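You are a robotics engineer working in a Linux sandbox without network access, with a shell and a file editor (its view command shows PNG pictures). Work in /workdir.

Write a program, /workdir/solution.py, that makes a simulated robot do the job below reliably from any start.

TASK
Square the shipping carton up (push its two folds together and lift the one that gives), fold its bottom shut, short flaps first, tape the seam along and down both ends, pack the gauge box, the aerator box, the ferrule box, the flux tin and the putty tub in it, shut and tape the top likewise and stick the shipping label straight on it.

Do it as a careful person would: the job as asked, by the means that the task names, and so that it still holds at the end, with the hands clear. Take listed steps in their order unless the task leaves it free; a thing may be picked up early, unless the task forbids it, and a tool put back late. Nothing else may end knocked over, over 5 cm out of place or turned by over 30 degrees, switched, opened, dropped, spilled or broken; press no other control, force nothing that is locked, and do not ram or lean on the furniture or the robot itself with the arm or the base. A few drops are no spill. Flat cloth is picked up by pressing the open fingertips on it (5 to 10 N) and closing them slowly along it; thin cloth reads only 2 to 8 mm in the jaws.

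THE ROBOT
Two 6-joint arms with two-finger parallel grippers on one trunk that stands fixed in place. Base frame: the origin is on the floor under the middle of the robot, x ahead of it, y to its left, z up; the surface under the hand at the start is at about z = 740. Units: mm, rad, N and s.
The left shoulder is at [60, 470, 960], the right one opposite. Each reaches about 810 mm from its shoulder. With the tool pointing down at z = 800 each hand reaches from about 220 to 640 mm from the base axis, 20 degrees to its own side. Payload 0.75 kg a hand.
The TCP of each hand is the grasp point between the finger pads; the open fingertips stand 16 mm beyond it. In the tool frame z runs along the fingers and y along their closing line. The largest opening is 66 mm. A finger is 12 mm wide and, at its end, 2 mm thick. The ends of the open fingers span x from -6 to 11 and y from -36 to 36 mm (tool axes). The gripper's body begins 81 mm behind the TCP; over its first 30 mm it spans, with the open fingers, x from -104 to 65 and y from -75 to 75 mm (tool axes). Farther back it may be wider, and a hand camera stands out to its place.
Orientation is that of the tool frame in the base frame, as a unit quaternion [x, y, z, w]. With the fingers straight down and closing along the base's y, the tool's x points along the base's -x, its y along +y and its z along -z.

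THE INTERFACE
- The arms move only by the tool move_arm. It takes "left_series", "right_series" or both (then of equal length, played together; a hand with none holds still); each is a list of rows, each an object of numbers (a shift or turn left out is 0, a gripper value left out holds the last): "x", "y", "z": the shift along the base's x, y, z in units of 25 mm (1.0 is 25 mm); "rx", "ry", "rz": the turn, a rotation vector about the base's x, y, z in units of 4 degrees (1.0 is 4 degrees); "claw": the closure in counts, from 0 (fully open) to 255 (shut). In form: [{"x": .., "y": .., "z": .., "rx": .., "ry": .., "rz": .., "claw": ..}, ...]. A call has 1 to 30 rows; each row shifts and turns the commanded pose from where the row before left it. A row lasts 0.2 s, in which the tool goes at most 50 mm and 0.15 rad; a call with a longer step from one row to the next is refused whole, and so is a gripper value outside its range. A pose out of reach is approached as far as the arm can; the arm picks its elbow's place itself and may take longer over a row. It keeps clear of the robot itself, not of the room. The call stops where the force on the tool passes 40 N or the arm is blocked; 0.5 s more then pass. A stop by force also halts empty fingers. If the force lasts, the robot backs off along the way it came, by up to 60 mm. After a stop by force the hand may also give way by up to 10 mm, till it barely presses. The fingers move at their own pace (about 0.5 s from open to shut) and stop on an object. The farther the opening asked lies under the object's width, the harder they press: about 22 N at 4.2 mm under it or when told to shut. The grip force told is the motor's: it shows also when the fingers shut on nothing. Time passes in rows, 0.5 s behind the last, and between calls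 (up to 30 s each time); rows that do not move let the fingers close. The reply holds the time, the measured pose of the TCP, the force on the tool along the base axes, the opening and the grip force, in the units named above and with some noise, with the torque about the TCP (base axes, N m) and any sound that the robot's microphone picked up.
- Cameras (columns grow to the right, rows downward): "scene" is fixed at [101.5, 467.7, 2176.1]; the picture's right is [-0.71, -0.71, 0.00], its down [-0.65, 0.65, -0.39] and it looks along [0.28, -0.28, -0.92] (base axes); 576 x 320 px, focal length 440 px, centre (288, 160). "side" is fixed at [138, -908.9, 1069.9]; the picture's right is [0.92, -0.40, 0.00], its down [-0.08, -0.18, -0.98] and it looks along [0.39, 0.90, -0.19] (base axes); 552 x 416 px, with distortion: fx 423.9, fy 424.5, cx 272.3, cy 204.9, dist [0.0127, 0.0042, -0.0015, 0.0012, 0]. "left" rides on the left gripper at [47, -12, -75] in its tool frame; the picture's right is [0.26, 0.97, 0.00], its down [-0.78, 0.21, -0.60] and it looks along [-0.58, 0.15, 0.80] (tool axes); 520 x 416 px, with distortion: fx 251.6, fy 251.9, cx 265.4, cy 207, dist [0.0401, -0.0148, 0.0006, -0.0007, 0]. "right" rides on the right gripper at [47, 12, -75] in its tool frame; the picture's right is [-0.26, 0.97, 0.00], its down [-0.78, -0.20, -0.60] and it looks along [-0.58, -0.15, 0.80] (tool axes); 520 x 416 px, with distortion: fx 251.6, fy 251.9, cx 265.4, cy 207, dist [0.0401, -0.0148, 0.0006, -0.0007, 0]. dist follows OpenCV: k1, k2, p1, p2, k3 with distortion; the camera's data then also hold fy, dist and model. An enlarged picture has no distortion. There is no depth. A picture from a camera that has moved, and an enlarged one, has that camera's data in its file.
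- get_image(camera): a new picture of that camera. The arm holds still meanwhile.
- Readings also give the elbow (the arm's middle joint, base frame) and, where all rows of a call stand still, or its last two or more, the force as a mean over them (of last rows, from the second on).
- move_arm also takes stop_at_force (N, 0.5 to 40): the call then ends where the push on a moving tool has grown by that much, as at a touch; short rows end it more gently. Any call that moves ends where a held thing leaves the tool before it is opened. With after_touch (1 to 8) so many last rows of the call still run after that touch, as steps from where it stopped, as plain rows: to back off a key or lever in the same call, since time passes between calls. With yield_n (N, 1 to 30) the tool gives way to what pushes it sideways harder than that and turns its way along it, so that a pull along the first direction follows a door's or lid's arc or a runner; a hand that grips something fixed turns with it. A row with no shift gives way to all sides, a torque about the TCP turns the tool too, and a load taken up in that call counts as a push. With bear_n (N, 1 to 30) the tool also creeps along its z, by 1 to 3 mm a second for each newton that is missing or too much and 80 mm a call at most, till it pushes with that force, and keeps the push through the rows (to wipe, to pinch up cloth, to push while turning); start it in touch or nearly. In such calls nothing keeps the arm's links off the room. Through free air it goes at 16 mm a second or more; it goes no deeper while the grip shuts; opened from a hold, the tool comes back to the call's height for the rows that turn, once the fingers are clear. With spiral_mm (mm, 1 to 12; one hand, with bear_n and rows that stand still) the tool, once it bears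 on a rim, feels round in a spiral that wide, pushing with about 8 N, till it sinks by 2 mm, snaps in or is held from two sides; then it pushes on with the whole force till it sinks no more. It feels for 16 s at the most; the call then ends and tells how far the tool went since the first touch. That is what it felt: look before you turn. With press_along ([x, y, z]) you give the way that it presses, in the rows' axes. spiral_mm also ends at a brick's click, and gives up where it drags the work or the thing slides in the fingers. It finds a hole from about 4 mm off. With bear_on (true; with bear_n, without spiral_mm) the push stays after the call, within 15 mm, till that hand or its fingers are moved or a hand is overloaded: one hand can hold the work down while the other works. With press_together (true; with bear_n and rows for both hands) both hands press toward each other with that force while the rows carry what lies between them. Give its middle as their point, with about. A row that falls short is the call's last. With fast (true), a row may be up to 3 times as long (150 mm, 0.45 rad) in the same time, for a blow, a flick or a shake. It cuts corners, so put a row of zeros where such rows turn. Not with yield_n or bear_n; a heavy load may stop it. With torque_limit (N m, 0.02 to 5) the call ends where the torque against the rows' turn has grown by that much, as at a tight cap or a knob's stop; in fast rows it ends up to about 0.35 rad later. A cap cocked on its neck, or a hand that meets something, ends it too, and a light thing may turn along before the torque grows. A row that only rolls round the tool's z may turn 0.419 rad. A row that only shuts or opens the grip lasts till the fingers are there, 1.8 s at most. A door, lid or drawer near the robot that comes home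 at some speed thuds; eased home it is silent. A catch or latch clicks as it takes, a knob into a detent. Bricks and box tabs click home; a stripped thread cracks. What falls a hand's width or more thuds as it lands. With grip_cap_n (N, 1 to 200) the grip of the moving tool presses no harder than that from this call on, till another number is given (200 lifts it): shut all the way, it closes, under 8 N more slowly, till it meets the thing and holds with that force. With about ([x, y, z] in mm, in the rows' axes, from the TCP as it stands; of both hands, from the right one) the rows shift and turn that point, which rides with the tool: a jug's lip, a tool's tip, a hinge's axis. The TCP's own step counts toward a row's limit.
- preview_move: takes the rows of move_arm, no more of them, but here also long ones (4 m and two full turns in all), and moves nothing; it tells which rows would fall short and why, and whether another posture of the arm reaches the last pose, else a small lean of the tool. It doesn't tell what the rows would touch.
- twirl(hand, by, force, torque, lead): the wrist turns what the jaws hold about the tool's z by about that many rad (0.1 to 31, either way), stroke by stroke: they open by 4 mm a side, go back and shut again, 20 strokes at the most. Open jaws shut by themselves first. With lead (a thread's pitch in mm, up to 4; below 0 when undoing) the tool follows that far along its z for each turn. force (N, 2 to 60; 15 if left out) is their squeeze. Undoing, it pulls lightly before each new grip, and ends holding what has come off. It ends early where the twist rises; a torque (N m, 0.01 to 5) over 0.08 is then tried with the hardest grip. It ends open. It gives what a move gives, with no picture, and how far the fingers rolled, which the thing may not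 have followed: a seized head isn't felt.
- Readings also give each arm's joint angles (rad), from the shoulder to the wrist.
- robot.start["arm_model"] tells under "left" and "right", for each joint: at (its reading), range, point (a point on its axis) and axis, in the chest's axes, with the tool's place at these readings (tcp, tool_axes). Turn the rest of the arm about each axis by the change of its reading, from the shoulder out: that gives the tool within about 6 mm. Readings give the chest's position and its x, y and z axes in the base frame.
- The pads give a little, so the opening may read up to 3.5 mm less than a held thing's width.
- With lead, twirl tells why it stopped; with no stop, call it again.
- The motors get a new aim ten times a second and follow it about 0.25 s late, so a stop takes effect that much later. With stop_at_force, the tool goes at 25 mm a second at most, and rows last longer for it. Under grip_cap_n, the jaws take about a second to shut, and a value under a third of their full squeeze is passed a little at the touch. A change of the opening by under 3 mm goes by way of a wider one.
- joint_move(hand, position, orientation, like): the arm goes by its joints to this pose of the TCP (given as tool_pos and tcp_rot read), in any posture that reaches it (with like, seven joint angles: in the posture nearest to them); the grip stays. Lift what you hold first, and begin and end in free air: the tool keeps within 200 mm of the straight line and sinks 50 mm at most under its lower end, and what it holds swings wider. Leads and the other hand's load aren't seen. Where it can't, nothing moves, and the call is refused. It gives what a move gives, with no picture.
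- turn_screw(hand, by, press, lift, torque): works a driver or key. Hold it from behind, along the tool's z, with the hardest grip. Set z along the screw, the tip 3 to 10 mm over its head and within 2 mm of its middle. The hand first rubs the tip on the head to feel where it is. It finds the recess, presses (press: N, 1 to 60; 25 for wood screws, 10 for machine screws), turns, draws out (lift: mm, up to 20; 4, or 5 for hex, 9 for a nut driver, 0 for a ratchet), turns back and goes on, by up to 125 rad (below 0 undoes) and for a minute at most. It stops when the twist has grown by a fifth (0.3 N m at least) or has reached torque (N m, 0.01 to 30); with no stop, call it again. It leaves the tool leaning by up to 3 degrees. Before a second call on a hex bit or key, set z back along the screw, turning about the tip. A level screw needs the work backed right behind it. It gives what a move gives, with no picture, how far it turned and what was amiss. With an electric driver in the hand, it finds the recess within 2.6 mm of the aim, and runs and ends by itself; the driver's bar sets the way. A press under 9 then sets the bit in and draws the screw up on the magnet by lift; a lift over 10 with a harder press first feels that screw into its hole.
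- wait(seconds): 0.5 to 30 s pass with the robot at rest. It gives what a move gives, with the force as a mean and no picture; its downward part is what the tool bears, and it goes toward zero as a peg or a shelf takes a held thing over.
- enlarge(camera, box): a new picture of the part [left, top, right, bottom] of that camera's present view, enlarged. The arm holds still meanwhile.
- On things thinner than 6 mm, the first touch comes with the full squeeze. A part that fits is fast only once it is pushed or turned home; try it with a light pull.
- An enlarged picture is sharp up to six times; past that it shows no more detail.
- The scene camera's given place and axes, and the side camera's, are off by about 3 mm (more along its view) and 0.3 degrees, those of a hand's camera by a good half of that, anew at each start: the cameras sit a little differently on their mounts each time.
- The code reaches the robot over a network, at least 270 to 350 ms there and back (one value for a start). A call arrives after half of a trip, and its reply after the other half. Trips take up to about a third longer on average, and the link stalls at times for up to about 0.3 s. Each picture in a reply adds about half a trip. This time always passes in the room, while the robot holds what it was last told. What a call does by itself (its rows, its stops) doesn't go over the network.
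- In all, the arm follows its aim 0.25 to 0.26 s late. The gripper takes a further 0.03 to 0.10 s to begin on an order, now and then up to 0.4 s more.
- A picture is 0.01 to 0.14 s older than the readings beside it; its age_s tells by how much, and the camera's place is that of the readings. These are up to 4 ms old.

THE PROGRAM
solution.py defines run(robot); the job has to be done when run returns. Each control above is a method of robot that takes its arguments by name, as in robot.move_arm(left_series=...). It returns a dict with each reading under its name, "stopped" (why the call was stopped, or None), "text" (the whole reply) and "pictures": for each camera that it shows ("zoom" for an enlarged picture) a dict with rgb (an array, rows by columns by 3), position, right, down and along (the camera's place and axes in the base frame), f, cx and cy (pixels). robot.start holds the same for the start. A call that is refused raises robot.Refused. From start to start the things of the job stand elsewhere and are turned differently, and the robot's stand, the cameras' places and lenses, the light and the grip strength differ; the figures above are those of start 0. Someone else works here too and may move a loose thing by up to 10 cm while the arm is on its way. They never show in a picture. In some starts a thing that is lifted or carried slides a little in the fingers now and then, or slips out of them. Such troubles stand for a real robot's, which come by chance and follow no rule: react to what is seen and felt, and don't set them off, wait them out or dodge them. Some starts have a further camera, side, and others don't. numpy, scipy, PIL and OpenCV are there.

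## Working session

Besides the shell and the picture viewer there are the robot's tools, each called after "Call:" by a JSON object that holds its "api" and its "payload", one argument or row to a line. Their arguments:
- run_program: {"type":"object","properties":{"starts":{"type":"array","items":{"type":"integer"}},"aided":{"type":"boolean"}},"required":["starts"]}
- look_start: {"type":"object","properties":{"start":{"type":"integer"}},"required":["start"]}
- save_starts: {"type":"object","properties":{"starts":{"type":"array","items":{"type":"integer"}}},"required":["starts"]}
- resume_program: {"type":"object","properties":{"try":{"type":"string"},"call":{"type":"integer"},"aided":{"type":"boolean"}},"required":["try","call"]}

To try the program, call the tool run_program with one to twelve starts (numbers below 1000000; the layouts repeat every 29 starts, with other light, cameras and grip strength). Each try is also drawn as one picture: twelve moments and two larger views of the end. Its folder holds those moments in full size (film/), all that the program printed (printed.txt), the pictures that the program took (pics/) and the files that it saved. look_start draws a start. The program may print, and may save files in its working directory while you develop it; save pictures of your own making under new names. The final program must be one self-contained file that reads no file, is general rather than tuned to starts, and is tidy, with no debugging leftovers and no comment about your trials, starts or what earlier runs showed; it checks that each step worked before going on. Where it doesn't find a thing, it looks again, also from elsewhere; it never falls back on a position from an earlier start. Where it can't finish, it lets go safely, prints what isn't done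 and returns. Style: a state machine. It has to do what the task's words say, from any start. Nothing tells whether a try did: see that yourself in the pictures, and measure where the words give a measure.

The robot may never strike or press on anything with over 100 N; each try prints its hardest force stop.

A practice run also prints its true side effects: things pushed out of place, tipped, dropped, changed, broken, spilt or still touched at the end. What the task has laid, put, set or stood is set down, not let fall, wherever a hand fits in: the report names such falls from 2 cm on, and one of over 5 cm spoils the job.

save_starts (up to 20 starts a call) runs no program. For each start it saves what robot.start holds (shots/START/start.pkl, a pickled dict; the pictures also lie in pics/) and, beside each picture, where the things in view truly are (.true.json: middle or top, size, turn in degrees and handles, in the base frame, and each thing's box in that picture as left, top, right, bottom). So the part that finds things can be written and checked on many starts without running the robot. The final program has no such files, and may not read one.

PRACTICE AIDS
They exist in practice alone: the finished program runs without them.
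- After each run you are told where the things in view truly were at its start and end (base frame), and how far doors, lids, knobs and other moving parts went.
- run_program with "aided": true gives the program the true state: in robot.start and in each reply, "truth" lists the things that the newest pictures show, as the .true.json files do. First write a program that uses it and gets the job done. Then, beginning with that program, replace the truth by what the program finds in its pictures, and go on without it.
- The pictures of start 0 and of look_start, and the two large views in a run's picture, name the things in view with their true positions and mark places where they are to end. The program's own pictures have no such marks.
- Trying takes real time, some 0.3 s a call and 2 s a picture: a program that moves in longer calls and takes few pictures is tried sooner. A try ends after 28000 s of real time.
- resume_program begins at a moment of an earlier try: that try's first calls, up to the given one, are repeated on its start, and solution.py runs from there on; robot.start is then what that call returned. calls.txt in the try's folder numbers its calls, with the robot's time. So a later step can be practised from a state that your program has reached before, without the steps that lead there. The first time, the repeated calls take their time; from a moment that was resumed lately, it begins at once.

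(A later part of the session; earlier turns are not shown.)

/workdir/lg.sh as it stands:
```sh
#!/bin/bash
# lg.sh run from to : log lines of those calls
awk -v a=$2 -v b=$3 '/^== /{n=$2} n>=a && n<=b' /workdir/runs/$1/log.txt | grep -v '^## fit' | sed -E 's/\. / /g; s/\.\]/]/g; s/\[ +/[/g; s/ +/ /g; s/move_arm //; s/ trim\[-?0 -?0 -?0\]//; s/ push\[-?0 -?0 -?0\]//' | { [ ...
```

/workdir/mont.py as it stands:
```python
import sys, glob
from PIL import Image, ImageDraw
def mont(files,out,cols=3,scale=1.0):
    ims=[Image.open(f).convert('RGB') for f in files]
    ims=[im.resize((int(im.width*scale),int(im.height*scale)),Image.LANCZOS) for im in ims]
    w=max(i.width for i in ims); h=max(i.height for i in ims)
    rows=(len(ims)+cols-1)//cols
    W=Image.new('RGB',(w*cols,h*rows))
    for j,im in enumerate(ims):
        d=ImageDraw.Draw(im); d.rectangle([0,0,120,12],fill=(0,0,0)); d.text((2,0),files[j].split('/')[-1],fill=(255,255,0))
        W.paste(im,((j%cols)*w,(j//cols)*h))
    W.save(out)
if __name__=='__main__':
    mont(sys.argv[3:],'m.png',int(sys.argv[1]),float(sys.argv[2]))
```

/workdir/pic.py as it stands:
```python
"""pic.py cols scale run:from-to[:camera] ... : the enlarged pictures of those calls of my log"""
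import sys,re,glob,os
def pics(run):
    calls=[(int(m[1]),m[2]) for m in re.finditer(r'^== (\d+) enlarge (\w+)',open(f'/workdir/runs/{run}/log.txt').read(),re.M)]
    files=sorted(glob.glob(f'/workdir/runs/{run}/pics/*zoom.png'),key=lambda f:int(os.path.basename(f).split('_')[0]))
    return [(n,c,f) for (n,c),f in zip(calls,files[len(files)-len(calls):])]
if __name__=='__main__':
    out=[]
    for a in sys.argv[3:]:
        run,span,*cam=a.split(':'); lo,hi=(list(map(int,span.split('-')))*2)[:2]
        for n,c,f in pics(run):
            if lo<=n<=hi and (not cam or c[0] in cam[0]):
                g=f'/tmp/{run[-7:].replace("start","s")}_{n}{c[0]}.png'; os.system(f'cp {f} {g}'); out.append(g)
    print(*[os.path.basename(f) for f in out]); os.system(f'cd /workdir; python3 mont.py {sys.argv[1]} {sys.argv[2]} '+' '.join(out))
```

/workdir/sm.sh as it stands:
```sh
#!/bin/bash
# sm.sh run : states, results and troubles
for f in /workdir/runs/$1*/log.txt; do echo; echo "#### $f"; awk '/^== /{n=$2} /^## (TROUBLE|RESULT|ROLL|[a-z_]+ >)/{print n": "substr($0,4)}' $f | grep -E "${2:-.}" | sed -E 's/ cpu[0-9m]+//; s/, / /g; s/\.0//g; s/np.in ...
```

```bash
cd /workdir; cat fin/dev.py exp/full.py exp/tr.py mk2.sh; cat resume.txt; cat fin/b_kin.py fin/d_things.py
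```

```text
# ---------------------------------------------------------------- DEV
import pickle, traceback, sys, types, time
_m = sys.modules['_sol'] = types.ModuleType('_sol')
class Made:
    def __init__(s, name, *a): s.name, s.a = name, a
    def __call__(s, x): return FACT[s.name](*s.a)(x)
FACT = {'standing_carton': standing_carton, 'solid': solid}
def standing_carton(*a): return Made('standing_carton', *a)
def solid(*a): return Made('solid', *a)
np.set_printoptions(suppress=True, linewidth=200, precision=2)
TRUTH = {}; COUNT = [0]; MARKS = {}; CAMS = {}
_call = Rig.call
def call(self, name, **k):
    COUNT[0] += 1; r = _call(self, name, **k)
    for t in r.get('truth') or []: TRUTH[t['name']] = t
    if name == 'get_image': CAMS[k['camera']] = r['pictures'][k['camera']]
    s = f"== {COUNT[0]} {name} " + (str(len(next(iter(k.values())))) + ' ' + ''.join(h[0] for h in k) if name == 'move_arm' else k.get('camera', ''))
    if 'left_tool_pos' in r:
        s += f" t{r['t']}"
        for h, a in self.arm.items():
            if h + '_series' in k or k.get('hand') == h: s += f"\n   {h[0]} p{(a.pose().p + a.pose().R @ a.point).round()} miss{a.miss().round()} r{angle(a.pose().R, a.goal.R):.0f} trim{a.trim.round()} F{np.round(r[h + '_contact_force'])} push{a.goal.push.round()} w{a.width} q{a.joints}"
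        s += ''.join('\n   !! ' + l[:200] for l in r['text'].split('\n') if l.startswith(('heard', 'stopped')) or 'reach' in l or 'body' in l)
    open('log.txt', 'a').write(s + '\n'); return r
Rig.call = call
def flaps():
    ab = lambda k: ''.join(w[0] for w in k.split()[2:4])
    return ' '.join(f"{ab(k)}={t['now']:.0f}" for k, t in sorted(TRUTH.items()) if 'now' in t and abs(t['now']) > .9 and ab(k) not in ('bw', 'rw')) + ' ' + str([TRUTH.get('shipping carton', {}).get(k) for k in ('centre', 'yaw', 'tilt')])
def note(*a): open('log.txt', 'a').write('## ' + ' '.join(map(str, a)) + '\n')
def peek(rig, P, w=200, cam='side'):
    if not HAS_SIDE[0]: cam = 'scene'; w = w * .7
    if cam not in CAMS: rig.call('get_image', camera=cam)
    c = CAMS[cam]; H, W = c['rgb'].shape[:2]; d = P - np.array(c['position']); x = c['cx'] + c['f'] * (d @ c['right']) / (d @ c['along']); y = c['cy'] + c['f'] * (d @ c['down']) / (d @ c['along']); hh = w * H / W
    x = min(max(x - w / 2, 0), W - w); y = min(max(y - hh / 2, 0), H - hh); rig.call('enlarge', camera=cam, box=[float(x), float(y), float(x + w), float(y + hh)]); open('log.txt', 'a').write('## ' + flaps() + '\n')
RESUMED = False; HAS_SIDE = [False]
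def register():
    for n, c in list(globals().items()):
        if isinstance(c, (type, types.FunctionType)) and c.__name__ == n and c.__module__ in (__name__, Rig.__module__, Pose.__module__, None, 'builtins') and n != 'register': c.__module__ = '_sol'; setattr(_m, n, c)
def mark(name, job):
    rig = job.rig; rig.wait(.5); robot, rig.robot = rig.robot, None
    for p in job.eye.lens.values(): p.rgb = p.rgb[:1, :1]
    MARKS[f'{name}@{COUNT[0]}'] = pickle.dumps((job, COUNT[0], TRUTH)); rig.robot = robot; pickle.dump(MARKS, open('marks.pkl', 'wb')); open('log.txt', 'a').write(f'## MARK {name}@{COUNT[0]}\n')
def resume(robot):
    import glob, re
    global RESUMED
    if 't' not in robot.start or robot.start['t'] < 1: return Job(robot), 'survey'
    for run, n in re.findall(r'(\S+) (\d+)', open('/workdir/resume.txt').read()):
        f = f'/workdir/runs/{run}/log.txt'; m = re.search(r'wait +t([\d.]+)\n## MARK (\w+@' + n + ')\n', open(f).read())
        job, n, T = pickle.loads(pickle.load(open(f.replace('log.txt', 'marks.pkl'), 'rb'))[m[2]])
        FOUND.append((max(norm(a.reading.p - robot.start[h + '_tool_pos']) for h, a in job.rig.arm.items()) + .05 * abs(float(m[1]) - robot.start['t']), f, m[2], job, n, T))
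    off, f, name, job, COUNT[0], T = min(FOUND, key=lambda e: e[0]); TRUTH.update(T); job.rig.robot = robot; RESUMED = True; note('resumed', f[14:-8], name, round(off, 1))
    for a in job.rig.arm.values(): a.read(robot.start); a.lapsed = getattr(a, 'lapsed', False)
    return job, name.split('@')[0]
FOUND = []; TRACE = {}; STATE = ['']
_move = Rig.move
def move(self, paths, *a, **k):
    try: return _move(self, paths, *a, **k)
    finally:
        t = TRACE.get(STATE[0])
        if t and (len(t) < 3 or any(norm(self.arm[h].goal.push) > 0 for h in paths)): peek(self, vec(*t[0]), t[1])
Rig.move = move
def watch(*states):
    for name in states:
        def step(self, f=getattr(Job, name), name=name):
            HAS_SIDE[0] = 'side' in self.eye.lens; mark(name, self); STATE[0] = name; t0 = time.process_time()
            try: r = f(self)
            except (Trouble, self.rig.robot.Refused) as e: note('TROUBLE', name, e, flaps()); peek(self.rig, level(self.carton.x, 830), 330); raise
            except Exception as e: note('TROUBLE', name, 'CRASH', traceback.format_exc().replace('\n', ' | ')[-600:]); raise Trouble('crash ' + repr(e))
            note(name, '>', r, f'cpu{time.process_time() - t0:.0f}m{__import__("resource").getrusage(0).ru_maxrss >> 10}', time.strftime('%H:%M'), self.carton.x.round().astype(int).tolist(), flaps()); return r
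        setattr(Job, name, step)
_spot = Eye.spot
def spot(self, name, picture, reach, anew=False):
    r = _spot(self, name, picture, reach, anew); t = TRUTH.get({'carton': 'shipping carton', 'label': 'shipping label'}.get(name, name), {})
    open('log.txt', 'a').write(f"## spot {name} {r} {self.things[name].x.round(1)} true {t.get('centre')} {t.get('yaw')} {flaps().split('[')[0] if name == 'carton' else ''}\n"); return r
Eye.spot = spot
_match = Eye.match
_fit = fit
def fit(*a, **k):
    r = _fit(*a, **k); open('log.txt', 'a').write(f"## fit {r.x.round(1)} match {r.match:.2f} seen {r.seen:.2f}\n"); return r
_roll = Taping.roll
def roll(self, top, steps):
    out = []
    for s in steps:
        n = len(self.rig.heard); _roll(self, top, [s]); p = self.arm.pose(); out.append(' '.join(map(str, [*(top.of(p.p + p.R @ self.arm.point) * vec(-1, 1, 1)).round().astype(int), ''.join(w.strip()[0] for w in ','.join(self.rig.heard[n:]).split(',') if w).replace('s', 'SNAP')])))
    note('ROLL', '; '.join(out))
Taping.roll = roll
def told(cls, name):
    def wrapped(self, *a, f=getattr(cls, name), **k):
        r = f(self, *a, **k); note('RESULT', name, r if name != 'held_gun' else (r[0].round(), np.degrees(turn_between(a[0], r[1])).round()), TRUTH.get('shipping label') if name == 'askew' else ''); return r
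    setattr(cls, name, wrapped)
told(Taping, 'inspect'); told(Labelling, 'askew'); told(Eye, 'held_gun')
register()
watch('survey','calibrate','clear','slide','square','stand','place','fold','take_gun','tape','stow_gun','inspect','turn','splay','pack','carry','take_label','lay_label','rub_label')
def run(robot):
    job, state = resume(robot)
    job.run(state)
TRACE['fold'] = (410, -95, 920), 260, 'push'
#!/bin/bash
cd /workdir; cat fin/[a-y]_*.py fin/dev.py "$@" > solution.py; python3 -m py_compile solution.py
058_start6 175

# ---------------------------------------------------------------- the arm's shape and joints (rad)

UPPER, UPPER_BEND, FORE, HAND = 305.9, 0.1974, 300.0, 199.7
Q_MIN = vec(-3.054, -1.815, 0.035, -3.054, -1.833, -3.054)
Q_MAX = vec(3.054, 1.222, 3.107, 3.054, 2.199, 3.054)
TRUNK = upright((0, 0, 412), 0, (318, 1200, 824))
# Balls (x, y, z, radius) that fill a finger, from its pad outward, and the rest of the hand.
FINGER_BALLS = np.array([[2.5, 1, 10, 6], [1, 2, -12, 13], [0, 4, -46, 25]], float)
HAND_BALLS = np.array([[x, y, -85, 17] for x in (-14, 14) for y in (-58, -29, 0, 29, 58)]
                      + [[0, 0, -125, 35], [0, 0, -165, 35], [0, 0, -200, 42],
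                         [-55, 0, -107, 27], [-90, 0, -107, 40], [47, 0, -78, 22]], float)


def shoulder(h):
    return vec(60, 470 * SIGN[h], 960)


def about_y(a):
    c, s = math.cos(a), math.sin(a)
    return np.array([[c, 0, s], [0, 1, 0], [-s, 0, c]])


def about_z(a):
    c, s = math.cos(a), math.sin(a)
    return np.array([[c, -s, 0], [s, c, 0], [0, 0, 1]])


def forward(h, q):
    """The TCP, the tool's orientation, the joints' axes and a point on each of them."""
    m, s = -SIGN[h], shoulder(h)
    A = about_z(m * q[0])
    elbow = s + A @ about_y(q[1] + UPPER_BEND)[:, 2] * UPPER
    B = A @ about_y(q[1] + q[2])
    wrist = elbow + B[:, 2] * FORE
    C = B @ about_z(m * q[3])
    R = C @ about_y(q[4]) @ about_z(m * q[5])
    axes = np.array([m * Z, A[:, 1], A[:, 1], m * B[:, 2], C[:, 1], m * R[:, 2]])
    return wrist + R[:, 2] * HAND, R, axes, np.array([s, s, elbow, wrist, wrist, wrist])


def postures(h, pose):
    """The two sets of joint angles for a pose; the arm is stretched where the pose is too far."""
    m = -SIGN[h]
    w = pose.p - pose.R[:, 2] * HAND - shoulder(h)
    d = min(max(norm(w), 60), UPPER + FORE - 0.5)
    yaw, slope = math.atan2(w[1], w[0]), math.atan2(math.hypot(w[0], w[1]), w[2])
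    upper = slope - math.acos((d * d + UPPER ** 2 - FORE ** 2) / (2 * d * UPPER))
    fore = slope + math.acos((d * d + FORE ** 2 - UPPER ** 2) / (2 * d * FORE))
    W = (about_z(yaw) @ about_y(fore)).T @ pose.R
    return [vec(m * yaw, upper - UPPER_BEND, fore - upper + UPPER_BEND, m * math.atan2(k * W[1, 2], k * W[0, 2]),
                k * math.acos(min(max(W[2, 2], -1), 1)), m * math.atan2(k * W[2, 1], -k * W[2, 0])) for k in (1, -1)]


def posture_near(h, pose, q):
    return min((q + wrap(k - q, 2 * math.pi) for k in postures(h, pose)), key=lambda k: np.abs(k - q).sum())


def slack(q):
    """How far a posture is from the joints' ends, a stretched elbow and a straight wrist."""
    return min((q - Q_MIN).min(), (Q_MAX - q).min(), abs(q[4]) - 0.1, q[2] - 0.45)


def trace(h, poses, q):
    """The postures, from one near q on, that lead the hand through the poses."""
    found = [posture_near(h, poses[0], q)]
    for a, b in zip(poses, poses[1:]):
        n = 1 + int(max(norm(b.p - a.p) / 40, angle(a.R, b.R) / 10))
        for i in range(1, n + 1):
            found.append(posture_near(h, b if i == n else blend(a, b, i / n), found[-1]))
    return found


def between(a, b):
    """Postures in small steps from a to b, but for one long step in which the wrist passes through straight."""
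    if a[4] * b[4] < 0:
        middle = a + (b - a) * a[4] / (a[4] - b[4])
        before, after = (np.r_[middle[:4], math.copysign(0.35, k[4]), middle[5]] for k in (a, b))
        return between(a, before) + [after] + between(after, b)
    n = math.ceil(max(np.abs(b - a)[:3].max() / 0.07, np.abs(b - a).max() / 0.1))
    return [a + (b - a) * i / n for i in range(1, n + 1)]


def ease(way):
    """The least slack along a list of postures; below zero where the arm cannot follow it."""
    swing = np.abs(np.diff(way, axis=0)).max(initial=0)
    return min(min(map(slack, way)), 0.9 - swing)


def hand_balls(pose, gap, held=()):
    fingers = [(FINGER_BALLS + vec(0, gap / 2, 0, 0)) * vec(1, side, 1, 1) for side in (1, -1)]
    balls = np.vstack([*fingers, HAND_BALLS, *held])
    return np.column_stack([pose.p + balls[:, :3] @ pose.R.T, balls[:, 3]])


def arm_balls(h, q, gap, held=()):
    p, R, _, joints = forward(h, q)
    forearm = [[*(joints[2] * t + joints[3] * (1 - t)), 38] for t in (0.2, 0.4, 0.6, 0.8, 1.0)]
    return np.vstack([hand_balls(Pose(p, R), gap, held), forearm])


def clearance(balls, boxes, others=None):
    """The least distance of balls from boxes and from other balls."""
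    least = min([(distance(balls[:, :3], box) - balls[:, 3]).min() for box in boxes], default=1000.0)
    if others is not None:
        apart = np.linalg.norm(balls[:, None, :3] - others[:, :3], axis=2) - balls[:, 3:] - others[:, 3]
        least = min(least, apart.min())
    return least


# ---------------------------------------------------------------- the things of the job

LONG, SHORT, FLAP, BOARD = 240.0, 170.0, 85.0, 3.5   # the carton's inner length and width, a flap's depth
LONG_WALL, SHORT_WALL = 101.0, 94.0                  # the walls' heights
END, SIDE = (LONG + BOARD) / 2, (SHORT + BOARD) / 2  # from the carton's middle to the hinges of its flaps
RIM_ON_FLAPS, RIM_ON_BOTTOM = TABLE + FLAP + LONG_WALL, TABLE + BOARD / 2 + LONG_WALL
LABEL, FEEDER = vec(114, 76, 0.4), vec(120, 118, 75)
SIGNBOARD = vec(150, 420, 265)
ROLL, ROLLER = vec(131.5, 26, 0), vec(235, -33.5, 0)   # from the middle of the gun's handle, which points along x
HANDLE = np.vstack([vec(8, 0, 0) + CUBE * (63, *half) for half in ((11, 12), (7, 16))])
GUN_LEVEL = TABLE + 29
# Balls that fill the gun, from its roller.
GUN_BALLS = np.array([[0, 0, w, 13] for w in (-16, 0, 16)] + [[-30, 15, w, 18] for w in (-12, 12)]
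                     + [[-105 + 28 * cos(a), 59.5 + 28 * sin(a), 0, 28] for a in range(0, 360, 45)]
                     + [[s, 33.5, 0, 16] for s in range(-290, -160, 30)], float)
CIRCLE = np.array([[cos(a), sin(a), z] for a in range(0, 360, 12) for z in (-1, 1)])

Item = namedtuple('Item', 'colour size round')
ITEMS = {'gauge box': Item('green', vec(78, 54, 36), False), 'aerator box': Item('blue', vec(60, 45, 30), False),
         'ferrule box': Item('purple', vec(70, 40, 28), False), 'flux tin': Item('red', vec(54, 54, 24), True),
         'putty tub': Item('yellow', vec(54, 54, 38), True)}


class Frame:
    """A place with a heading: u runs along it, v to the left of it."""

    def __init__(self, origin, yaw):
        self.origin, self.yaw = np.asarray(origin, float), float(yaw)
        self.u, self.v = heading(yaw), heading(yaw + 90)

    def at(self, i, j, z=0.0):
        return self.origin + i * self.u + j * self.v + z * Z

    def of(self, p):
        return (p - self.origin) @ rot(Z, self.yaw)

    def toward(self, other, t):
        return Frame(self.origin + t * (other.origin - self.origin), self.yaw + t * wrap(other.yaw - self.yaw))

    def apart(self, other, lever=120):
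        """By how much a point at the lever's end differs between two frames."""
        return norm((self.origin - other.origin)[:2]) + lever * abs(math.radians(wrap(self.yaw - other.yaw)))

    def box(self, centre, size):
        return upright(self.at(*centre), self.yaw, size)


# A shape turns numbers (x, y, heading, ...) into convex parts, each given by its corners.

def carton_parts(centre, a, w, t, skew, upper, lower):
    """Long walls along a and facing w, the short ones at the skew to them; t points to the upper flaps."""
    b, n = a * cos(skew) + w * sin(skew), w * cos(skew) - a * sin(skew)
    walls = [(-LONG / 2 * a, b, n, SHORT, SHORT_WALL), (LONG / 2 * a, b, -n, SHORT, SHORT_WALL),
             (-SHORT / 2 * b, a, -w, LONG, LONG_WALL), (SHORT / 2 * b, a, w, LONG, LONG_WALL)]
    parts = []
    for (middle, along, out, length, height), *bends in zip(walls, upper, lower):
        middle = centre + middle + BOARD / 2 * out
        parts.append(middle + CUBE @ [along * length / 2, out * BOARD / 2, t * height / 2])
        for way, bend in zip((t, -t), bends):
            d, m = way * cos(bend) - out * sin(bend), out * cos(bend) + way * sin(bend)
            parts.append(middle + way * height / 2 + d * FLAP / 2
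                         + CUBE @ [along * (length / 2 - BOARD), d * FLAP / 2, m * BOARD / 2])
    return parts


def lying_carton(x):
    """x: the middle of the wall that it lies on, its heading, and how far it is opened."""
    at = Frame(level(x, TABLE + BOARD), x[2])
    return carton_parts(at.at(SHORT / 2 * cos(x[3]), 0, SHORT / 2 * sin(x[3])), at.u, Z, at.v, x[3], [0] * 4, [0] * 4)


def standing_carton(rim):
    """x: its middle, its heading, its skew, and the bends of the upper flaps at -u, +u, -v and +v."""
    lower = [0 if rim == RIM_ON_FLAPS else 90] * 4
    return lambda x: carton_parts(level(x, rim - LONG_WALL / 2), heading(x[2]), heading(x[2] + 90), Z, x[3], x[4:], lower)


def solid(size, foot=TABLE, corners_of=CUBE):
    return lambda x: [level(x, foot + size[2] / 2) + (corners_of * size / 2) @ rot(Z, x[2]).T]


def gun_parts(handle, R):
    return [handle + HANDLE @ R.T, handle + (ROLL + CIRCLE * (53.5, 53.5, 24)) @ R.T]


def lying_gun(x):
    return gun_parts(level(x, GUN_LEVEL), rot(Z, x[2]))


def gun_bulk(x):
    return lying_gun(x) + [corners(Frame(level(x, GUN_LEVEL), x[2]).box((200, -15, 0), (100, 70, 58)))]


def feeder(x):
    return [corners(Frame(level(x, TABLE), x[2]).box((26, 0, FEEDER[2] / 2), FEEDER)), *solid(LABEL, TABLE + FEEDER[2])(x)]


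def signboard(x):
    """x: the middle of its foot and the way that it leans."""
    at = Frame(level(x, TABLE), x[2])
    return [np.array([at.at(k * SIGNBOARD[0], j * SIGNBOARD[1], k * SIGNBOARD[2]) for k in (0, 1) for j in (-0.5, 0.5)])]
```

```bash
cd /workdir; cat fin/y_job.py fin/i_fold.py fin/j_turn.py
```

```text
# ---------------------------------------------------------------- the job

class Job:
    """Each state looks at how things stand, does its part and names the next state."""

    STEPS = ('squaring the carton up', 'folding its bottom', 'taping its bottom', 'packing the five items',
             'folding its top', 'taping its top', 'sticking the label on')
    VISITS = {'clear': 10, 'square': 9, 'pack': 20, 'fold': 9, 'carry': 8, 'take_gun': 10, 'tape': 8, 'stow_gun': 10, 'inspect': 8}

    def __init__(self, robot):
        self.rig = rig = Rig(robot)
        self.eye = eye = Eye(rig)
        self.carton = eye.things['carton']
        self.packing, self.squaring, self.folding = Packing(rig, eye), Squaring(rig, eye), Folding(rig, eye)
        self.carrying, self.taping, self.labelling = Carrying(rig, eye), Taping(rig, eye), Labelling(rig, eye)
        self.rim, self.calibrated = RIM_ON_FLAPS, set()
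        self.done, self.strokes = set(), 0

    def locate(self, over=0.0):
        """The middle of the standing carton's rim, seen with the free hands out of the way."""
        self.eye.rest(*(h for h in SIDES if not self.rig.arm[h].held))
        self.eye.find('carton')
        return self.carton.frame(self.rim + over)

    def tick(self, bottom, top=None):
        self.done.add(self.STEPS[bottom if top is None or self.rim == RIM_ON_FLAPS else top])

    def survey(self):
        rig, eye = self.rig, self.eye
        rig.room['unseen'] = [upright((600, 0, TABLE), 0, (700, 1300, 200))]
        eye.rest(*SIDES)
        del rig.room['unseen']
        for names, middle, reach in ((('signboard', 'gun', 'carton', 'label'), (500, 0), 700), (ITEMS, (480, 200), 330)):
            picture = eye.look(SCENE, np.array([[*middle, TABLE]]), reach)
            for name in names:
                eye.spot(name, picture, 330)
        for name, thing in eye.things.items():
            if thing.found:
                eye.glance(name, SCENE, 30)
        return 'calibrate'

    def calibrate(self):
        for h in SIDES:
            if h not in self.calibrated:
                self.eye.calibrate(h)
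                self.calibrated.add(h)
        for name, thing in self.eye.things.items():
            if not thing.found:
                self.eye.find(name)
        return 'clear'

    def clear(self):
        self.eye.find('carton')
        self.packing.clear(self.squaring.lane())
        return 'slide'

    def slide(self):
        self.eye.rest(*SIDES)
        at, site = self.eye.find('carton'), self.squaring.site()
        if site.apart(at) < 5:
            return 'square'
        self.squaring.slide(site)
        return 'slide'

    def square(self):
        self.eye.find('carton')
        if self.carton.x[3] < 15:
            self.squaring.open()
        elif self.carton.x[3] < 80:
            self.squaring.bend()
        else:
            return 'stand'
        return 'square'

    def stand(self):
        if self.carton.shape is lying_carton:
            self.eye.find('carton')
            self.squaring.stand()
        return 'place'

    def place(self):
        try:
            at = self.locate()
        except Trouble:
            self.squaring.expect(STANDING_PLACE, 88)
            return 'square'
        if at.apart(FOLDING_PLACE) < 25:
            self.tick(0)
            return 'fold'
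        self.squaring.place()
        return 'place'

    def fold(self):
        top = self.locate()
        if top.apart(FOLDING_PLACE) > 45:
            return 'place' if self.rim == RIM_ON_FLAPS and not self.folding.begun else 'carry'
        if self.folding.begun or self.carton.x[6:].max() > 3:
            self.folding.splay(top, 30 + 1.5 * min(max(*self.carton.x[6:], 0), 30))
            top = self.locate()
        if self.rim == RIM_ON_FLAPS:
            self.folding.bottom(top, self.locate)
        else:
            self.folding.top(top)
        self.tick(1, 4)
        self.strokes = 0
        return 'take_gun'

    def take_gun(self):
        if not self.taping.has_gun():
            self.eye.rest(*SIDES)
            self.taping.take()
        return 'tape'

    def tape(self):
        if not self.taping.has_gun():
            return 'take_gun'
        top = self.locate(BOARD / 2)
        self.taping.measure()
        self.taping.hold(top)
        self.strokes += 1
        self.taping.stroke(top)
        return 'stow_gun'

    def stow_gun(self):
        if not self.taping.has_gun():
            self.taping.take()
        self.taping.put_back()
        return 'inspect'

    def inspect(self):
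        self.folding.expect(0, 90, 90, 90, 90)
        share, ends = self.taping.inspect(self.locate(BOARD / 2))
        if share > 0.85 and min(ends, default=40) >= 30:
            self.tick(2, 5)
        elif self.strokes < 3:
            return 'take_gun'
        return 'turn' if self.rim == RIM_ON_FLAPS else 'take_label'

    def turn(self):
        if self.rim == RIM_ON_FLAPS:
            self.locate()
            self.carrying.turn_over()
            self.rim = RIM_ON_BOTTOM
        return 'splay'

    def splay(self):
        top = self.locate()
        if top.apart(PACKING_PLACE) > 45:
            self.carrying.carry(PACKING_PLACE, self.rim - 40)
        elif self.carton.x[6:].max() > -40:
            self.folding.splay(top, 98)
        else:
            return 'pack'
        return 'splay'

    def pack(self):
        if len(self.packing.packed) == len(ITEMS):
            self.tick(3)
            return 'carry'
        self.packing.pack(self.packing.next_item())
        return 'pack'

    def carry(self):
        if self.locate().apart(FOLDING_PLACE) < 30:
            return 'fold'
        self.carrying.carry(FOLDING_PLACE, self.rim - 40)
        return 'carry'

    def take_label(self):
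        if not self.rig.arm[RIGHT].held:
            self.labelling.take(self.locate(BOARD / 2))
        return 'lay_label'

    def lay_label(self):
        if self.rig.arm[RIGHT].held:
            self.labelling.lay(self.locate(BOARD / 2))
        return 'rub_label'

    def rub_label(self):
        self.labelling.rub(self.carton.frame(self.rim + BOARD / 2))
        askew = self.labelling.askew(self.locate(BOARD / 2))
        if askew is not None and abs(askew) < 8:
            self.tick(6)
        return None

    def attempt(self, action):
        """What an action gives; or, where it runs into trouble, that trouble."""
        try:
            return action()
        except (Trouble, self.rig.robot.Refused) as trouble:
            return Trouble(trouble)

    def recover(self):
        """Writes off what has left the fingers and draws the hands back."""
        self.taping.has_gun()
        for h in SIDES:
            self.packing.has(h)
        self.rig.back_off()

    def withdraw(self):
        """Sets down whatever the hands still hold and takes them clear."""
        self.attempt(self.packing.empty_hands)
        if self.taping.has_gun():
            self.attempt(self.taping.put_back)
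        elif self.rig.arm[RIGHT].held and RIGHT not in self.packing.holding:
            self.attempt(self.labelling.put_back)
        self.attempt(lambda: self.eye.rest(*SIDES))

    def run(self, state='survey'):
        visits = Counter()
        while state and visits[state] < self.VISITS.get(state, 6):
            visits[state] += 1
            outcome = self.attempt(getattr(self, state))
            if isinstance(outcome, Trouble):
                print(f'{state}: {outcome}')
                self.attempt(self.recover)
            else:
                state = outcome
        self.withdraw()
        for step in self.STEPS:
            if step not in self.done:
                print('Not done:', step)


# ---------------------------------------------------------------- folding the flaps

class Folding:
    """Card springs back by about a third, so the short flaps are bent far past shut before the long ones go over them."""

    # Bend of a short flap, how far from its hinge it is pushed, and how hard.
    ARC = ((0, 64, 1), (25, 62, 4), (50, 56, 5), (72, 46, 7), (92, 36, 9))

    # What the four flaps may rest at on the way.
    STAGES = ((0, 0, 0, 0), (60, 95, 0, 0), (90, 90, 25, 25), (90, 90, -25, -25), (80, 85, 54, 54))

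    def __init__(self, rig, eye):
        self.rig, self.eye, self.carton = rig, eye, eye.things['carton']
        self.begun = False   # whether flaps may be half folded

    def expect(self, first, *bends):
        """Takes down how the flaps from the first on should rest now."""
        self.carton.x[4 + first:4 + first + len(bends)] = bends
        self.carton.spread, self.carton.others = (20, 20, 6, 4, 12, 12, 7, 7), [(90, *stage) for stage in self.STAGES]
        self.eye.enter_up('carton')

    def pin(self, top, d, z, push=ZERO):
        """The left fingertips on the near short flap, d inward of its hinge."""
        return touch(top.at(d - END, 42, z), lean(top.u, 45), (9, 0, 16), push, 10)

    def straddle(self, top, end, d, z, gap=OPEN, push=ZERO):
        """The right fingers astride an end wall, the inner one d inward of the hinge."""
        return touch(top.at(end * (END - d + gap / 2), 28, z), lean(top.v, 65), (2, 0, 16), push, gap)

    def long(self, top, h, bend, r=60, force=0, out=0):
        """A hand against the outside of the long flap on its side."""
        inward = -SIGN[h] * top.v
        off = Z * sin(bend) - inward * cos(bend)
        point = top.origin - SIDE * inward + r * (Z * cos(bend) + inward * sin(bend)) + (2 + out) * off
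        if h == LEFT:
            return touch(point - 45 * top.u + 8 * cos(bend) * off, lean(top.u, 45), (9 * sin(bend), 0, 16), -force * off, 0)
        return touch(point - 55 * top.u, lean(top.v, 45), (6 * sin(bend), 0, 16), -force * off, 40)

    def shorts(self, top):
        """Folds both short flaps, squeezes the far one and leaves the left hand holding the near one down."""
        rig = self.rig
        arc = [(r * sin(a) - 3 * cos(a), r * cos(a) - 2, f * cos(a), f * sin(a)) for a, r, f in self.ARC]
        longs = lambda h: [self.long(top, h, -15, out=20), self.long(top, h, 90)]
        rig.enter(RIGHT, [self.straddle(top, 1, -28, 100), self.straddle(top, 1, -28, 62), self.straddle(top, 1, 37, -33)])
        rig.enter(LEFT, [self.pin(top, -50, 140), self.pin(top, -18, 62), self.pin(top, 25, -10), *longs(LEFT)])
        self.eye.confirm()
        self.begun = True
        self.expect(0, 60, 95)
        rig.move({LEFT: [self.pin(top, -40, 100), self.pin(top, -20, 62)], RIGHT: self.straddle(top, 1, -28, 62)})
        rig.settle(*SIDES)
        rig.follow({LEFT: [self.pin(top, d, z, f * top.u - g * Z) for d, z, f, g in arc],
                    RIGHT: [self.straddle(top, 1, d - max(0, z - 36) / 3, z, push=-f * top.u - g * Z) for d, z, f, g in arc]},
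                   limit=24, step=12)
        rig.go(LEFT, self.pin(top, 28, -12, -16 * Z), step=6)
        self.squeeze(top, 1)

    def squeeze(self, top, end):
        """Presses a short flap down to the inside of its wall, and holds it till the crease sets."""
        rig, out = self.rig, end * top.u
        rig.follow({RIGHT: [self.straddle(top, end, 37, -18, push=3 * out - 7 * Z),
                            self.straddle(top, end, 37, -33, push=4 * out - 5 * Z)]}, limit=24, step=8)
        rig.follow({RIGHT: [self.straddle(top, end, 30, -33, 44, -4 * Z)]}, step=3, still=1)
        rig.go(RIGHT, self.straddle(top, end, 19, -33, 20, -3 * Z), step=3, still=1, must=False, patience=2)
        rig.wait(12)
        rig.grip({RIGHT: 36})
        rig.go(RIGHT, *(self.straddle(top, end, 37, z) for z in (-33, 20, 125)), step=15)

    def unpin(self, top):
        self.rig.go(LEFT, self.pin(top, 20, 8), self.pin(top, -30, 45), self.pin(top, -30, 110), step=20)

    def ready(self, top, h):
        return self.long(top, h, min(self.carton.x[7 if h == LEFT else 6], 0), out=20)

    def longs(self, top, *hands, force=9):
        """Folds the long flaps on these hands' sides and keeps pressing them."""
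        rig = self.rig
        rig.move({h: [shifted(self.ready(top, h), 65 * Z), self.ready(top, h)] for h in hands}, step=25)
        rig.settle(*hands)
        steps = ((0, 60, 2), (15, 60, 5), (30, 60, 6), (45, 60, 6), (60, 60, 6), (75, 58, 7), (90, 55, force))
        for part in (steps[:4], steps[4:]):
            rig.move({h: [self.long(top, h, *step) for step in part] for h in hands}, step=8, still=1)
            if max(norm(rig.arm[h].miss()) for h in hands) > 27:
                raise Trouble('something is in the way of the long flaps')

    def finish(self, top):
        rig = self.rig
        rig.wait(12)
        rig.move({h: [self.long(top, h, 70, force=3), self.long(top, h, 45), self.long(top, h, 35),
                      shifted(self.long(top, h, 35), 60 * Z)] for h in SIDES}, step=12)
        self.begun = False
        self.expect(0, *self.STAGES[-1])

    def bottom(self, top, locate):
        """The empty carton is light, so both short flaps are set for good and the long ones pushed against each other."""
        rig = self.rig
        self.shorts(top)
        self.unpin(top)
        top = locate()
        rig.enter(RIGHT, [self.straddle(top, -1, 37, 125), self.straddle(top, -1, 37, -33)])
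        self.eye.confirm()
        rig.go(RIGHT, self.straddle(top, -1, 37, 45))
        rig.settle(RIGHT)
        self.squeeze(top, -1)
        self.expect(0, 92)
        top = locate()
        for h in SIDES:
            rig.enter(h, [shifted(self.ready(top, h), 65 * Z), self.ready(top, h), self.long(top, h, 90)])
        self.eye.confirm()
        self.longs(top, *SIDES)
        self.finish(top)

    def top(self, top):
        """The items are under the near short flap, so it is held down till one long flap lies over it."""
        self.shorts(top)
        self.longs(top, RIGHT, force=16)
        self.unpin(top)
        self.longs(top, LEFT)
        self.finish(top)

    def splay(self, top, angle):
        """Bends the long flaps outward; they come back by nearly half."""
        rig, hands, first = self.rig, {}, dict(zip((RIGHT, LEFT), np.maximum(self.carton.x[6:], 0)))

        def pose(h, bend, clear=0, up=0, force=0):
            out = SIGN[h] * top.v
            on = out * cos(bend) - Z * sin(bend)
            point = top.origin + (SIDE + 55 * sin(bend)) * out + (55 * cos(bend) + 2 + up) * Z - (clear + 18 * cos(bend)) * on
            return touch(point, hands[h], TIP, force * on, 0)

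        for h in SIDES:
            options, plans = [aim(-Z * sin(70) - SIGN[h] * top.v * cos(70), x=-SIGN[h] * top.v), lean(top.u, 60), lean(top.u, 45)], []
            for hands[h] in options:
                plans.append([pose(h, 0, -40, 80), pose(h, 0, 20, 70), pose(h, 0, 20), pose(h, angle)])
            hands[h] = options[rig.enter(h, *plans, bias=0.1)]
        self.eye.confirm()
        rig.move({h: pose(h, 0, 20 + min(first[h], 30), 55) for h in SIDES})
        rig.settle(*SIDES)
        rig.move({h: [pose(h, 0, 20 + min(first[h], 30))] + [pose(h, a, force=min(5, a / 6)) for a in np.linspace(0, angle, 6)]
                  for h in SIDES}, step=10)
        rig.wait(3)
        rig.move({h: [pose(h, 0.7 * angle), pose(h, 0.35 * angle), pose(h, 0.3 * angle, up=100)] for h in SIDES}, step=20)
        self.expect(2, *[5 - 0.58 * angle] * 2)


# ---------------------------------------------------------------- turning the carton over and carrying it

class Carrying:
    """Holds the carton between the open fingertips of both hands, pressed on its long walls."""

    WALL = SIDE + BOARD / 2

    def __init__(self, rig, eye):
        self.rig, self.eye, self.carton = rig, eye, eye.things['carton']

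    def turn_over(self):
        rig, at = self.rig, self.carton.frame(RIM_ON_FLAPS - LONG_WALL / 2 - 15)
        goal = Frame(level(PACKING_PLACE.origin, RIM_ON_BOTTOM - LONG_WALL / 2 + 15), PACKING_PLACE.yaw)

        def pose(h, k, way, roll, force=9, out=0, up=0):
            frame = at.toward(goal, k)
            turn, dip, off = rot(frame.v, way * 180 * k), 35 * cos(180 * k), SIGN[h] * frame.v
            R = aim(-off * cos(dip) - turn @ Z * sin(dip), y=roll * turn @ frame.u)
            corner = 2.5 + 8.5 * np.clip(-4 * R[:, 0] @ off, -1, 1)
            point = frame.at(0, SIGN[h] * (self.WALL + out), up + 80 * max(0, sin(180 * k)) ** 0.5)
            return touch(point, R, (corner, 0, 16), -force * off, OPEN)

        def plan(h, *how):
            return ([pose(h, 0, *how, 0, 60, 120), pose(h, 0, *how, 0, 40, 20), pose(h, 0, *how, 0, 12), pose(h, 0, *how, 0),
                     pose(h, 0, *how), pose(h, 0, *how, up=30)] + [pose(h, k / 12, *how) for k in range(1, 12)]
                    + [pose(h, 1, *how, up=25), pose(h, 1, *how), pose(h, 1, *how, 0, 10), pose(h, 1, *how, 0, 40, 40),
                       pose(h, 1, *how, 0, 60, 170)])

        marks = {(h, way, roll): rig.rate(h, plan(h, way, roll), ('carton',))[0] for h in SIDES for way in (1, -1) for roll in (1, -1)}
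        way = max((1, -1), key=lambda k: min(max(marks[h, k, 1], marks[h, k, -1]) for h in SIDES))
        plans = {h: plan(h, way, max((1, -1), key=lambda roll: marks[h, way, roll])) for h in SIDES}
        part = lambda i, k: {h: plans[h][i:k] for h in SIDES}
        for h in SIDES:
            rig.enter(h, plans[h])
        self.eye.confirm()
        rig.move(part(1, 3))
        rig.settle(*SIDES)
        rig.move(part(3, 5), step=5, still=1)
        rig.see_through(part(5, -4), step=15, turn=5)
        rig.see_through(part(-4, -3), step=5, still=1)
        self.carton.become(standing_carton(RIM_ON_BOTTOM), (*goal.origin[:2], goal.yaw, 90, 0, 0, 0, 0), (20, 20, 6, 2, 4, 4, 4, 4))
        self.eye.enter_up('carton')
        rig.move(part(-3, None), step=15)

    def carry(self, goal, height):
        """Takes the standing carton to a place; long flaps that hang outward are pushed up first."""
        rig, at = self.rig, self.carton.frame(height)
        splayed = self.carton.x[6:].min() < -35

        def pose(h, k, force=0, out=0, up=0):
            frame = at.toward(Frame(level(goal.origin, height), goal.yaw), k)
            off = SIGN[h] * frame.v
            return touch(frame.at(0, SIGN[h] * (self.WALL + out), up), lean(-off, 32), (-6, 0, 16), -force * off, OPEN)

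        def both(*steps):
            return {h: [pose(h, *step) for step in steps] for h in SIDES}

        for h, plan in both((0, 0, 100, 150), (0, 0, 90, 62), (0,), (1,), (1, 0, 80, 150)).items():
            rig.enter(h, plan)
        self.eye.confirm()
        if splayed:
            rig.move(both((0, 0, 90, 62)))
            rig.move(both((0, 0, 45, 70), (0, 3, 20, 90), (0, 6, -4, 100)), step=10, still=5)
            self.carton.x[6:] = -15
        rig.move(both((0, 0, 50, 80), (0, 0, 30, 10), (0, 0, 12)), step=15)
        rig.settle(*SIDES, rounds=1)
        rig.move(both((0,), (0, 11)), step=5, still=1)
        rig.see_through(both((0, 11, 0, 10), (1, 11, 0, 10), (1, 11, 0, -3)), step=12, turn=4, still=1)
        self.carton.x[:3] = *goal.origin[:2], goal.yaw
        self.eye.enter_up('carton')
        rig.move(both((1, 0, 10), (1, 0, 60, 40), (1, 0, 80, 150)), step=15)
```

```bash
cd /workdir; for s in 7 11 13 14 30 31; do echo $s $(grep -c 'enlarge side' runs/061_start$s/log.txt); done; ./sm.sh 061_start30 square; ./lg.sh 061_start30 186 215 | cut -c1-250; ./sm.sh 061_start13 'square' | head -6;  ./lg.sh 061_start13 205 222 | cut -c1-250
```

```text
7 9
11 7
13 6
14 8
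30 1
31 1

#### /workdir/runs/061_start30/log.txt
153: slide > square 03:06 [476 -39 -90 3] lw=2 [[475 -43 742] -90 0]
171: square > square 03:07 [476 -39 -90 20] lw=21 [[477 -43 742] -91 0]
188: TROUBLE square a move was cut short: stopped in row 6 (left hand): the force on the tool passed its limit at 40 N (the readings lw=17 [[490 -6 788] -91 23]
208: square > square 03:08 [494 -11 -90 87] lw=3 [[497 -17 742] -88 0]
223: square > square 03:09 [497 -13 -88 20] lw=30 [[500 -16 742] -89 0]
241: square > square 03:10 [501 -13 -89 87] ft=1 lw=94 [[503 -14 742] -88 0]
243: square > stand 03:10 [504 -9 -88 94] ft=1 lw=94 [[503 -14 742] -88 0]

186 1 r t386.7 | r p[490 -198 893] miss[-11 30 10] r2 trim[0 -0 2] F[-8 -25 17] push[0 6 -16] w43.2
187 18 l t388.8 | l p[481 112 745] miss[-3 10 197] r3 trim[-0 -2 7] F[-7 4 4] w0.0 | !! stopped in row 7 (right hand): the held thing left the tool; the commanded pose is now the measured one
188 11 lr t390.7 | l p[486 123 785] miss[-8 -1 157] r7 trim[-0 -2 7] F[-2 2 0] w0.0 | r p[482 -177 904] miss[-3 8 -0] r1 trim[0 -0 2] F[0 1 0] push[0 6 -16] w33.6 | !! stopped in row 6 (left hand): the force on the tool passed its limit at 40 N (the 
189 get_image side
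190 enlarge side |## lw=18 [[490.0, -5.0, 786.0], -91.0, 22]
191 wait t393.3 |## MARK square@191
192 enlarge scene |## spot carton True [494.4 -11.4 -90.3 53.8] true [490.0, -5.0, 786.0] -91.0 lw=18 
193 3 lr t395.6 | l p[488 121 788] miss[-2 2 -3] r0 F[-0 1 -4] w0.0 | r p[504 -242 967] miss[-5 0 -8] r1 F[-1 0 -4] w35.6
194 3 r t397.0 | r p[502 -242 967] miss[-3 0 -8] r1 F[5 1 -1] w65.7
195 2 l t398.7 | l p[501 119 843] miss[-5 3 -11] r2 F[10 -6 -4] w0.0
196 enlarge scene |## spot carton True [496.9 -7.6 -88 5 ] true [496.0, -11.0, 742.0] -88.0 lw=2 
197 4 lr t401.1 | l p[494 124 758] miss[-2 -3 -1] r1 F[-4 2 4] w0.0 | r p[494 -246 909] miss[1 -1 -1] r1 F[1 0 2] w65.7
198 2 lr t402.4 | l p[491 117 756] miss[2 3 1] r1 trim[-2 -3 -1] F[-4 2 3] w0.0 | r p[494 -247 907] miss[2 0 1] r0 trim[1 -1 -1] F[-6 0 2] w65.7
199 2 l t403.8 | l p[491 120 756] miss[2 1 1] r0 trim[0 0 -1] F[-6 2 3] w0.0
200 6 l t405.9 | l p[494 110 741] miss[-1 0 1] r1 trim[0 0 -1] F[-8 8 5] push[-0 -2 -2] w0.0
201 4 l t407.6 | l p[493 107 741] miss[-1 3 1] r1 trim[0 0 -1] F[-5 11 20] push[-0 -8 -18] w0.0
202 7 r t409.9 | r p[493 -214 875] miss[2 1 0] r1 trim[1 -1 -1] F[-7 -2 2] w65.7
203 3 r t411.6 | r p[496 -214 874] miss[0 1 1] r0 trim[1 -1 -1] F[-3 -1 2] w22.6
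204 17 r t415.9 | r p[476 -132 877] miss[20 -7 27] r5 trim[1 -1 -1] F[-7 -5 0] push[0 6 -16] w34.6
205 18 l t420.3 | l p[493 149 942] miss[-0 2 -0] r0 trim[0 0 -1] F[-1 0 -5] w0.0
206 20 r t425.1 | r p[491 -22 832] miss[5 10 20] r3 trim[1 -1 -1] F[-10 -10 0] push[0 0 -9] w59.8
207 wait t437.9
208 18 r t442.4 | r p[497 -181 974] miss[-1 2 0] r0 trim[1 -1 -1] F[0 1 -4] w65.5 |## square > square cpu1m177 03:08 [494, -11, -90, 87] lw=3 [[497.0, -17.0, 742.0], -88.0, 0]
209 wait t443.7 |## MARK square@209
210 enlarge scene |## spot carton True [497.4 -12.8 -88.3 5.1] true [497.0, -17.0, 742.0] -88.0 lw=3 
211 19 r t449.4 | r p[509 -314 834] miss[1 -0 -1] r0 F[1 0 4] w65.5
212 3 l t450.9 | l p[493 118 835] miss[1 3 -3] r0 F[2 -1 4] w0.0
213 enlarge scene |## spot carton True [497.9 -13.8 -88 4.1] true [497.0, -17.0, 742.0] -88.0 lw=3 
214 4 lr t453.2 | l p[490 118 758] miss[1 1 -1] r0 F[-2 2 3] w0.0 | r p[504 -317 763] miss[2 -1 -2] r0 F[1 0 2] w65.5
215 2 r t454.4 | r p[507 -319 760] miss[-0 1 1] r0 trim[2 -1 -2] F[-7 -1 3] w65.5

#### /workdir/runs/061_start13/log.txt
164: slide > square 03:06 [466 52 -91 3] lw=2 [[464 50 742] -91 0]
181: square > square 03:06 [466 52 -91 20] lw=2 [[460 47 742] -91 0]
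197: square > square 03:07 [464 49 -91 20] lw=20 [[460 50 742] -91 0]
216: square > square 03:08 [463 51 -91 87] lw=25 [[465 155 742] -94 0]

205 2 lr t453.7 | l p[462 182 758] miss[1 2 -1] r1 trim[2 -1 2] F[-3 -0 1] w0.0 | r p[465 -242 833] miss[-5 -0 -3] r0 trim[3 2 0] F[-7 -0 1] w66.0
206 6 l t455.7 | l p[462 168 742] miss[1 4 -0] r0 trim[2 -1 2] F[-6 3 4] push[-0 -2 -2] w0.0
207 4 l t457.4 | l p[463 167 741] miss[0 5 1] r1 trim[2 -1 2] F[-3 8 18] push[-0 -8 -18] w0.0
208 7 r t459.6 | r p[464 -208 799] miss[-3 -1 -2] r1 trim[3 2 0] F[-7 -2 4] w66.0
209 3 r t462.0 | r p[469 -214 799] miss[-8 5 -2] r1 trim[3 2 0] F[-4 -5 4] w22.8
210 30 r t468.9 | r p[465 -79 899] miss[-1 2 4] r1 trim[3 2 0] F[-8 -12 17] push[0 6 -16] w46.0
211 1 r t470.1 | r p[465 -78 899] miss[-1 1 4] r1 trim[3 2 0] F[-7 -13 18] push[0 6 -16] w45.8
212 18 l t474.2 | l p[470 207 905] miss[-7 6 37] r1 trim[2 -1 2] F[1 -0 4] w0.0 | !! stopped in row 17 (right hand): the held thing left the tool; the commanded pose is now the measured one
213 1 lr t475.3 | l p[467 209 937] miss[-4 4 5] r1 trim[2 -1 2] F[0 -1 -4] w0.0 | r p[458 -72 889] miss[6 -5 15] r3 trim[3 2 0] F[10 4 -2] push[0 6 -16] w35.3
214 20 r t480.1 | r p[469 45 845] miss[-4 6 7] r2 trim[3 2 0] F[-12 -13 -1] push[0 0 -9] w60.2
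215 wait t493.0
216 18 r t497.5 | r p[472 -115 988] miss[-9 -2 -14] r2 trim[3 2 0] F[-0 0 -4] w65.8 |## square > square cpu1m180 03:08 [463, 51, -91, 87] lw=25 [[465.0, 155.0, 742.0], -94.0, 0]
217 wait t498.8 |## MARK square@217
218 enlarge scene |## spot carton True [468.3 154.8 -93.6 26.4] true [465.0, 155.0, 742.0] -94.0 lw=25  |## TROUBLE square the right arm has no good way to do the next move lw=25 [[465.0, 155.0, 742.0], -94.0, 0]
219 get_image side
220 enlarge side |## lw=25 [[465.0, 155.0, 742.0], -94.0, 0]
221 wait t502.1 |## MARK square@221
222 enlarge scene |## spot carton True [467.7 156 -93.7 25.3] true [465.0, 155.0, 742.0] -94.0 lw=25  |## TROUBLE square the right arm has no good way to do the next move lw=25 [[465.0, 155.0, 742.0], -94.0, 0]
```

```bash
cd /workdir; python3 pic.py 2 1 061_start30:190 061_start7:216 061_start31:163-175:s
```

```text
s30_190s.png _s7_216s.png s31_164s.png s31_166s.png s31_168s.png s31_171s.png
```

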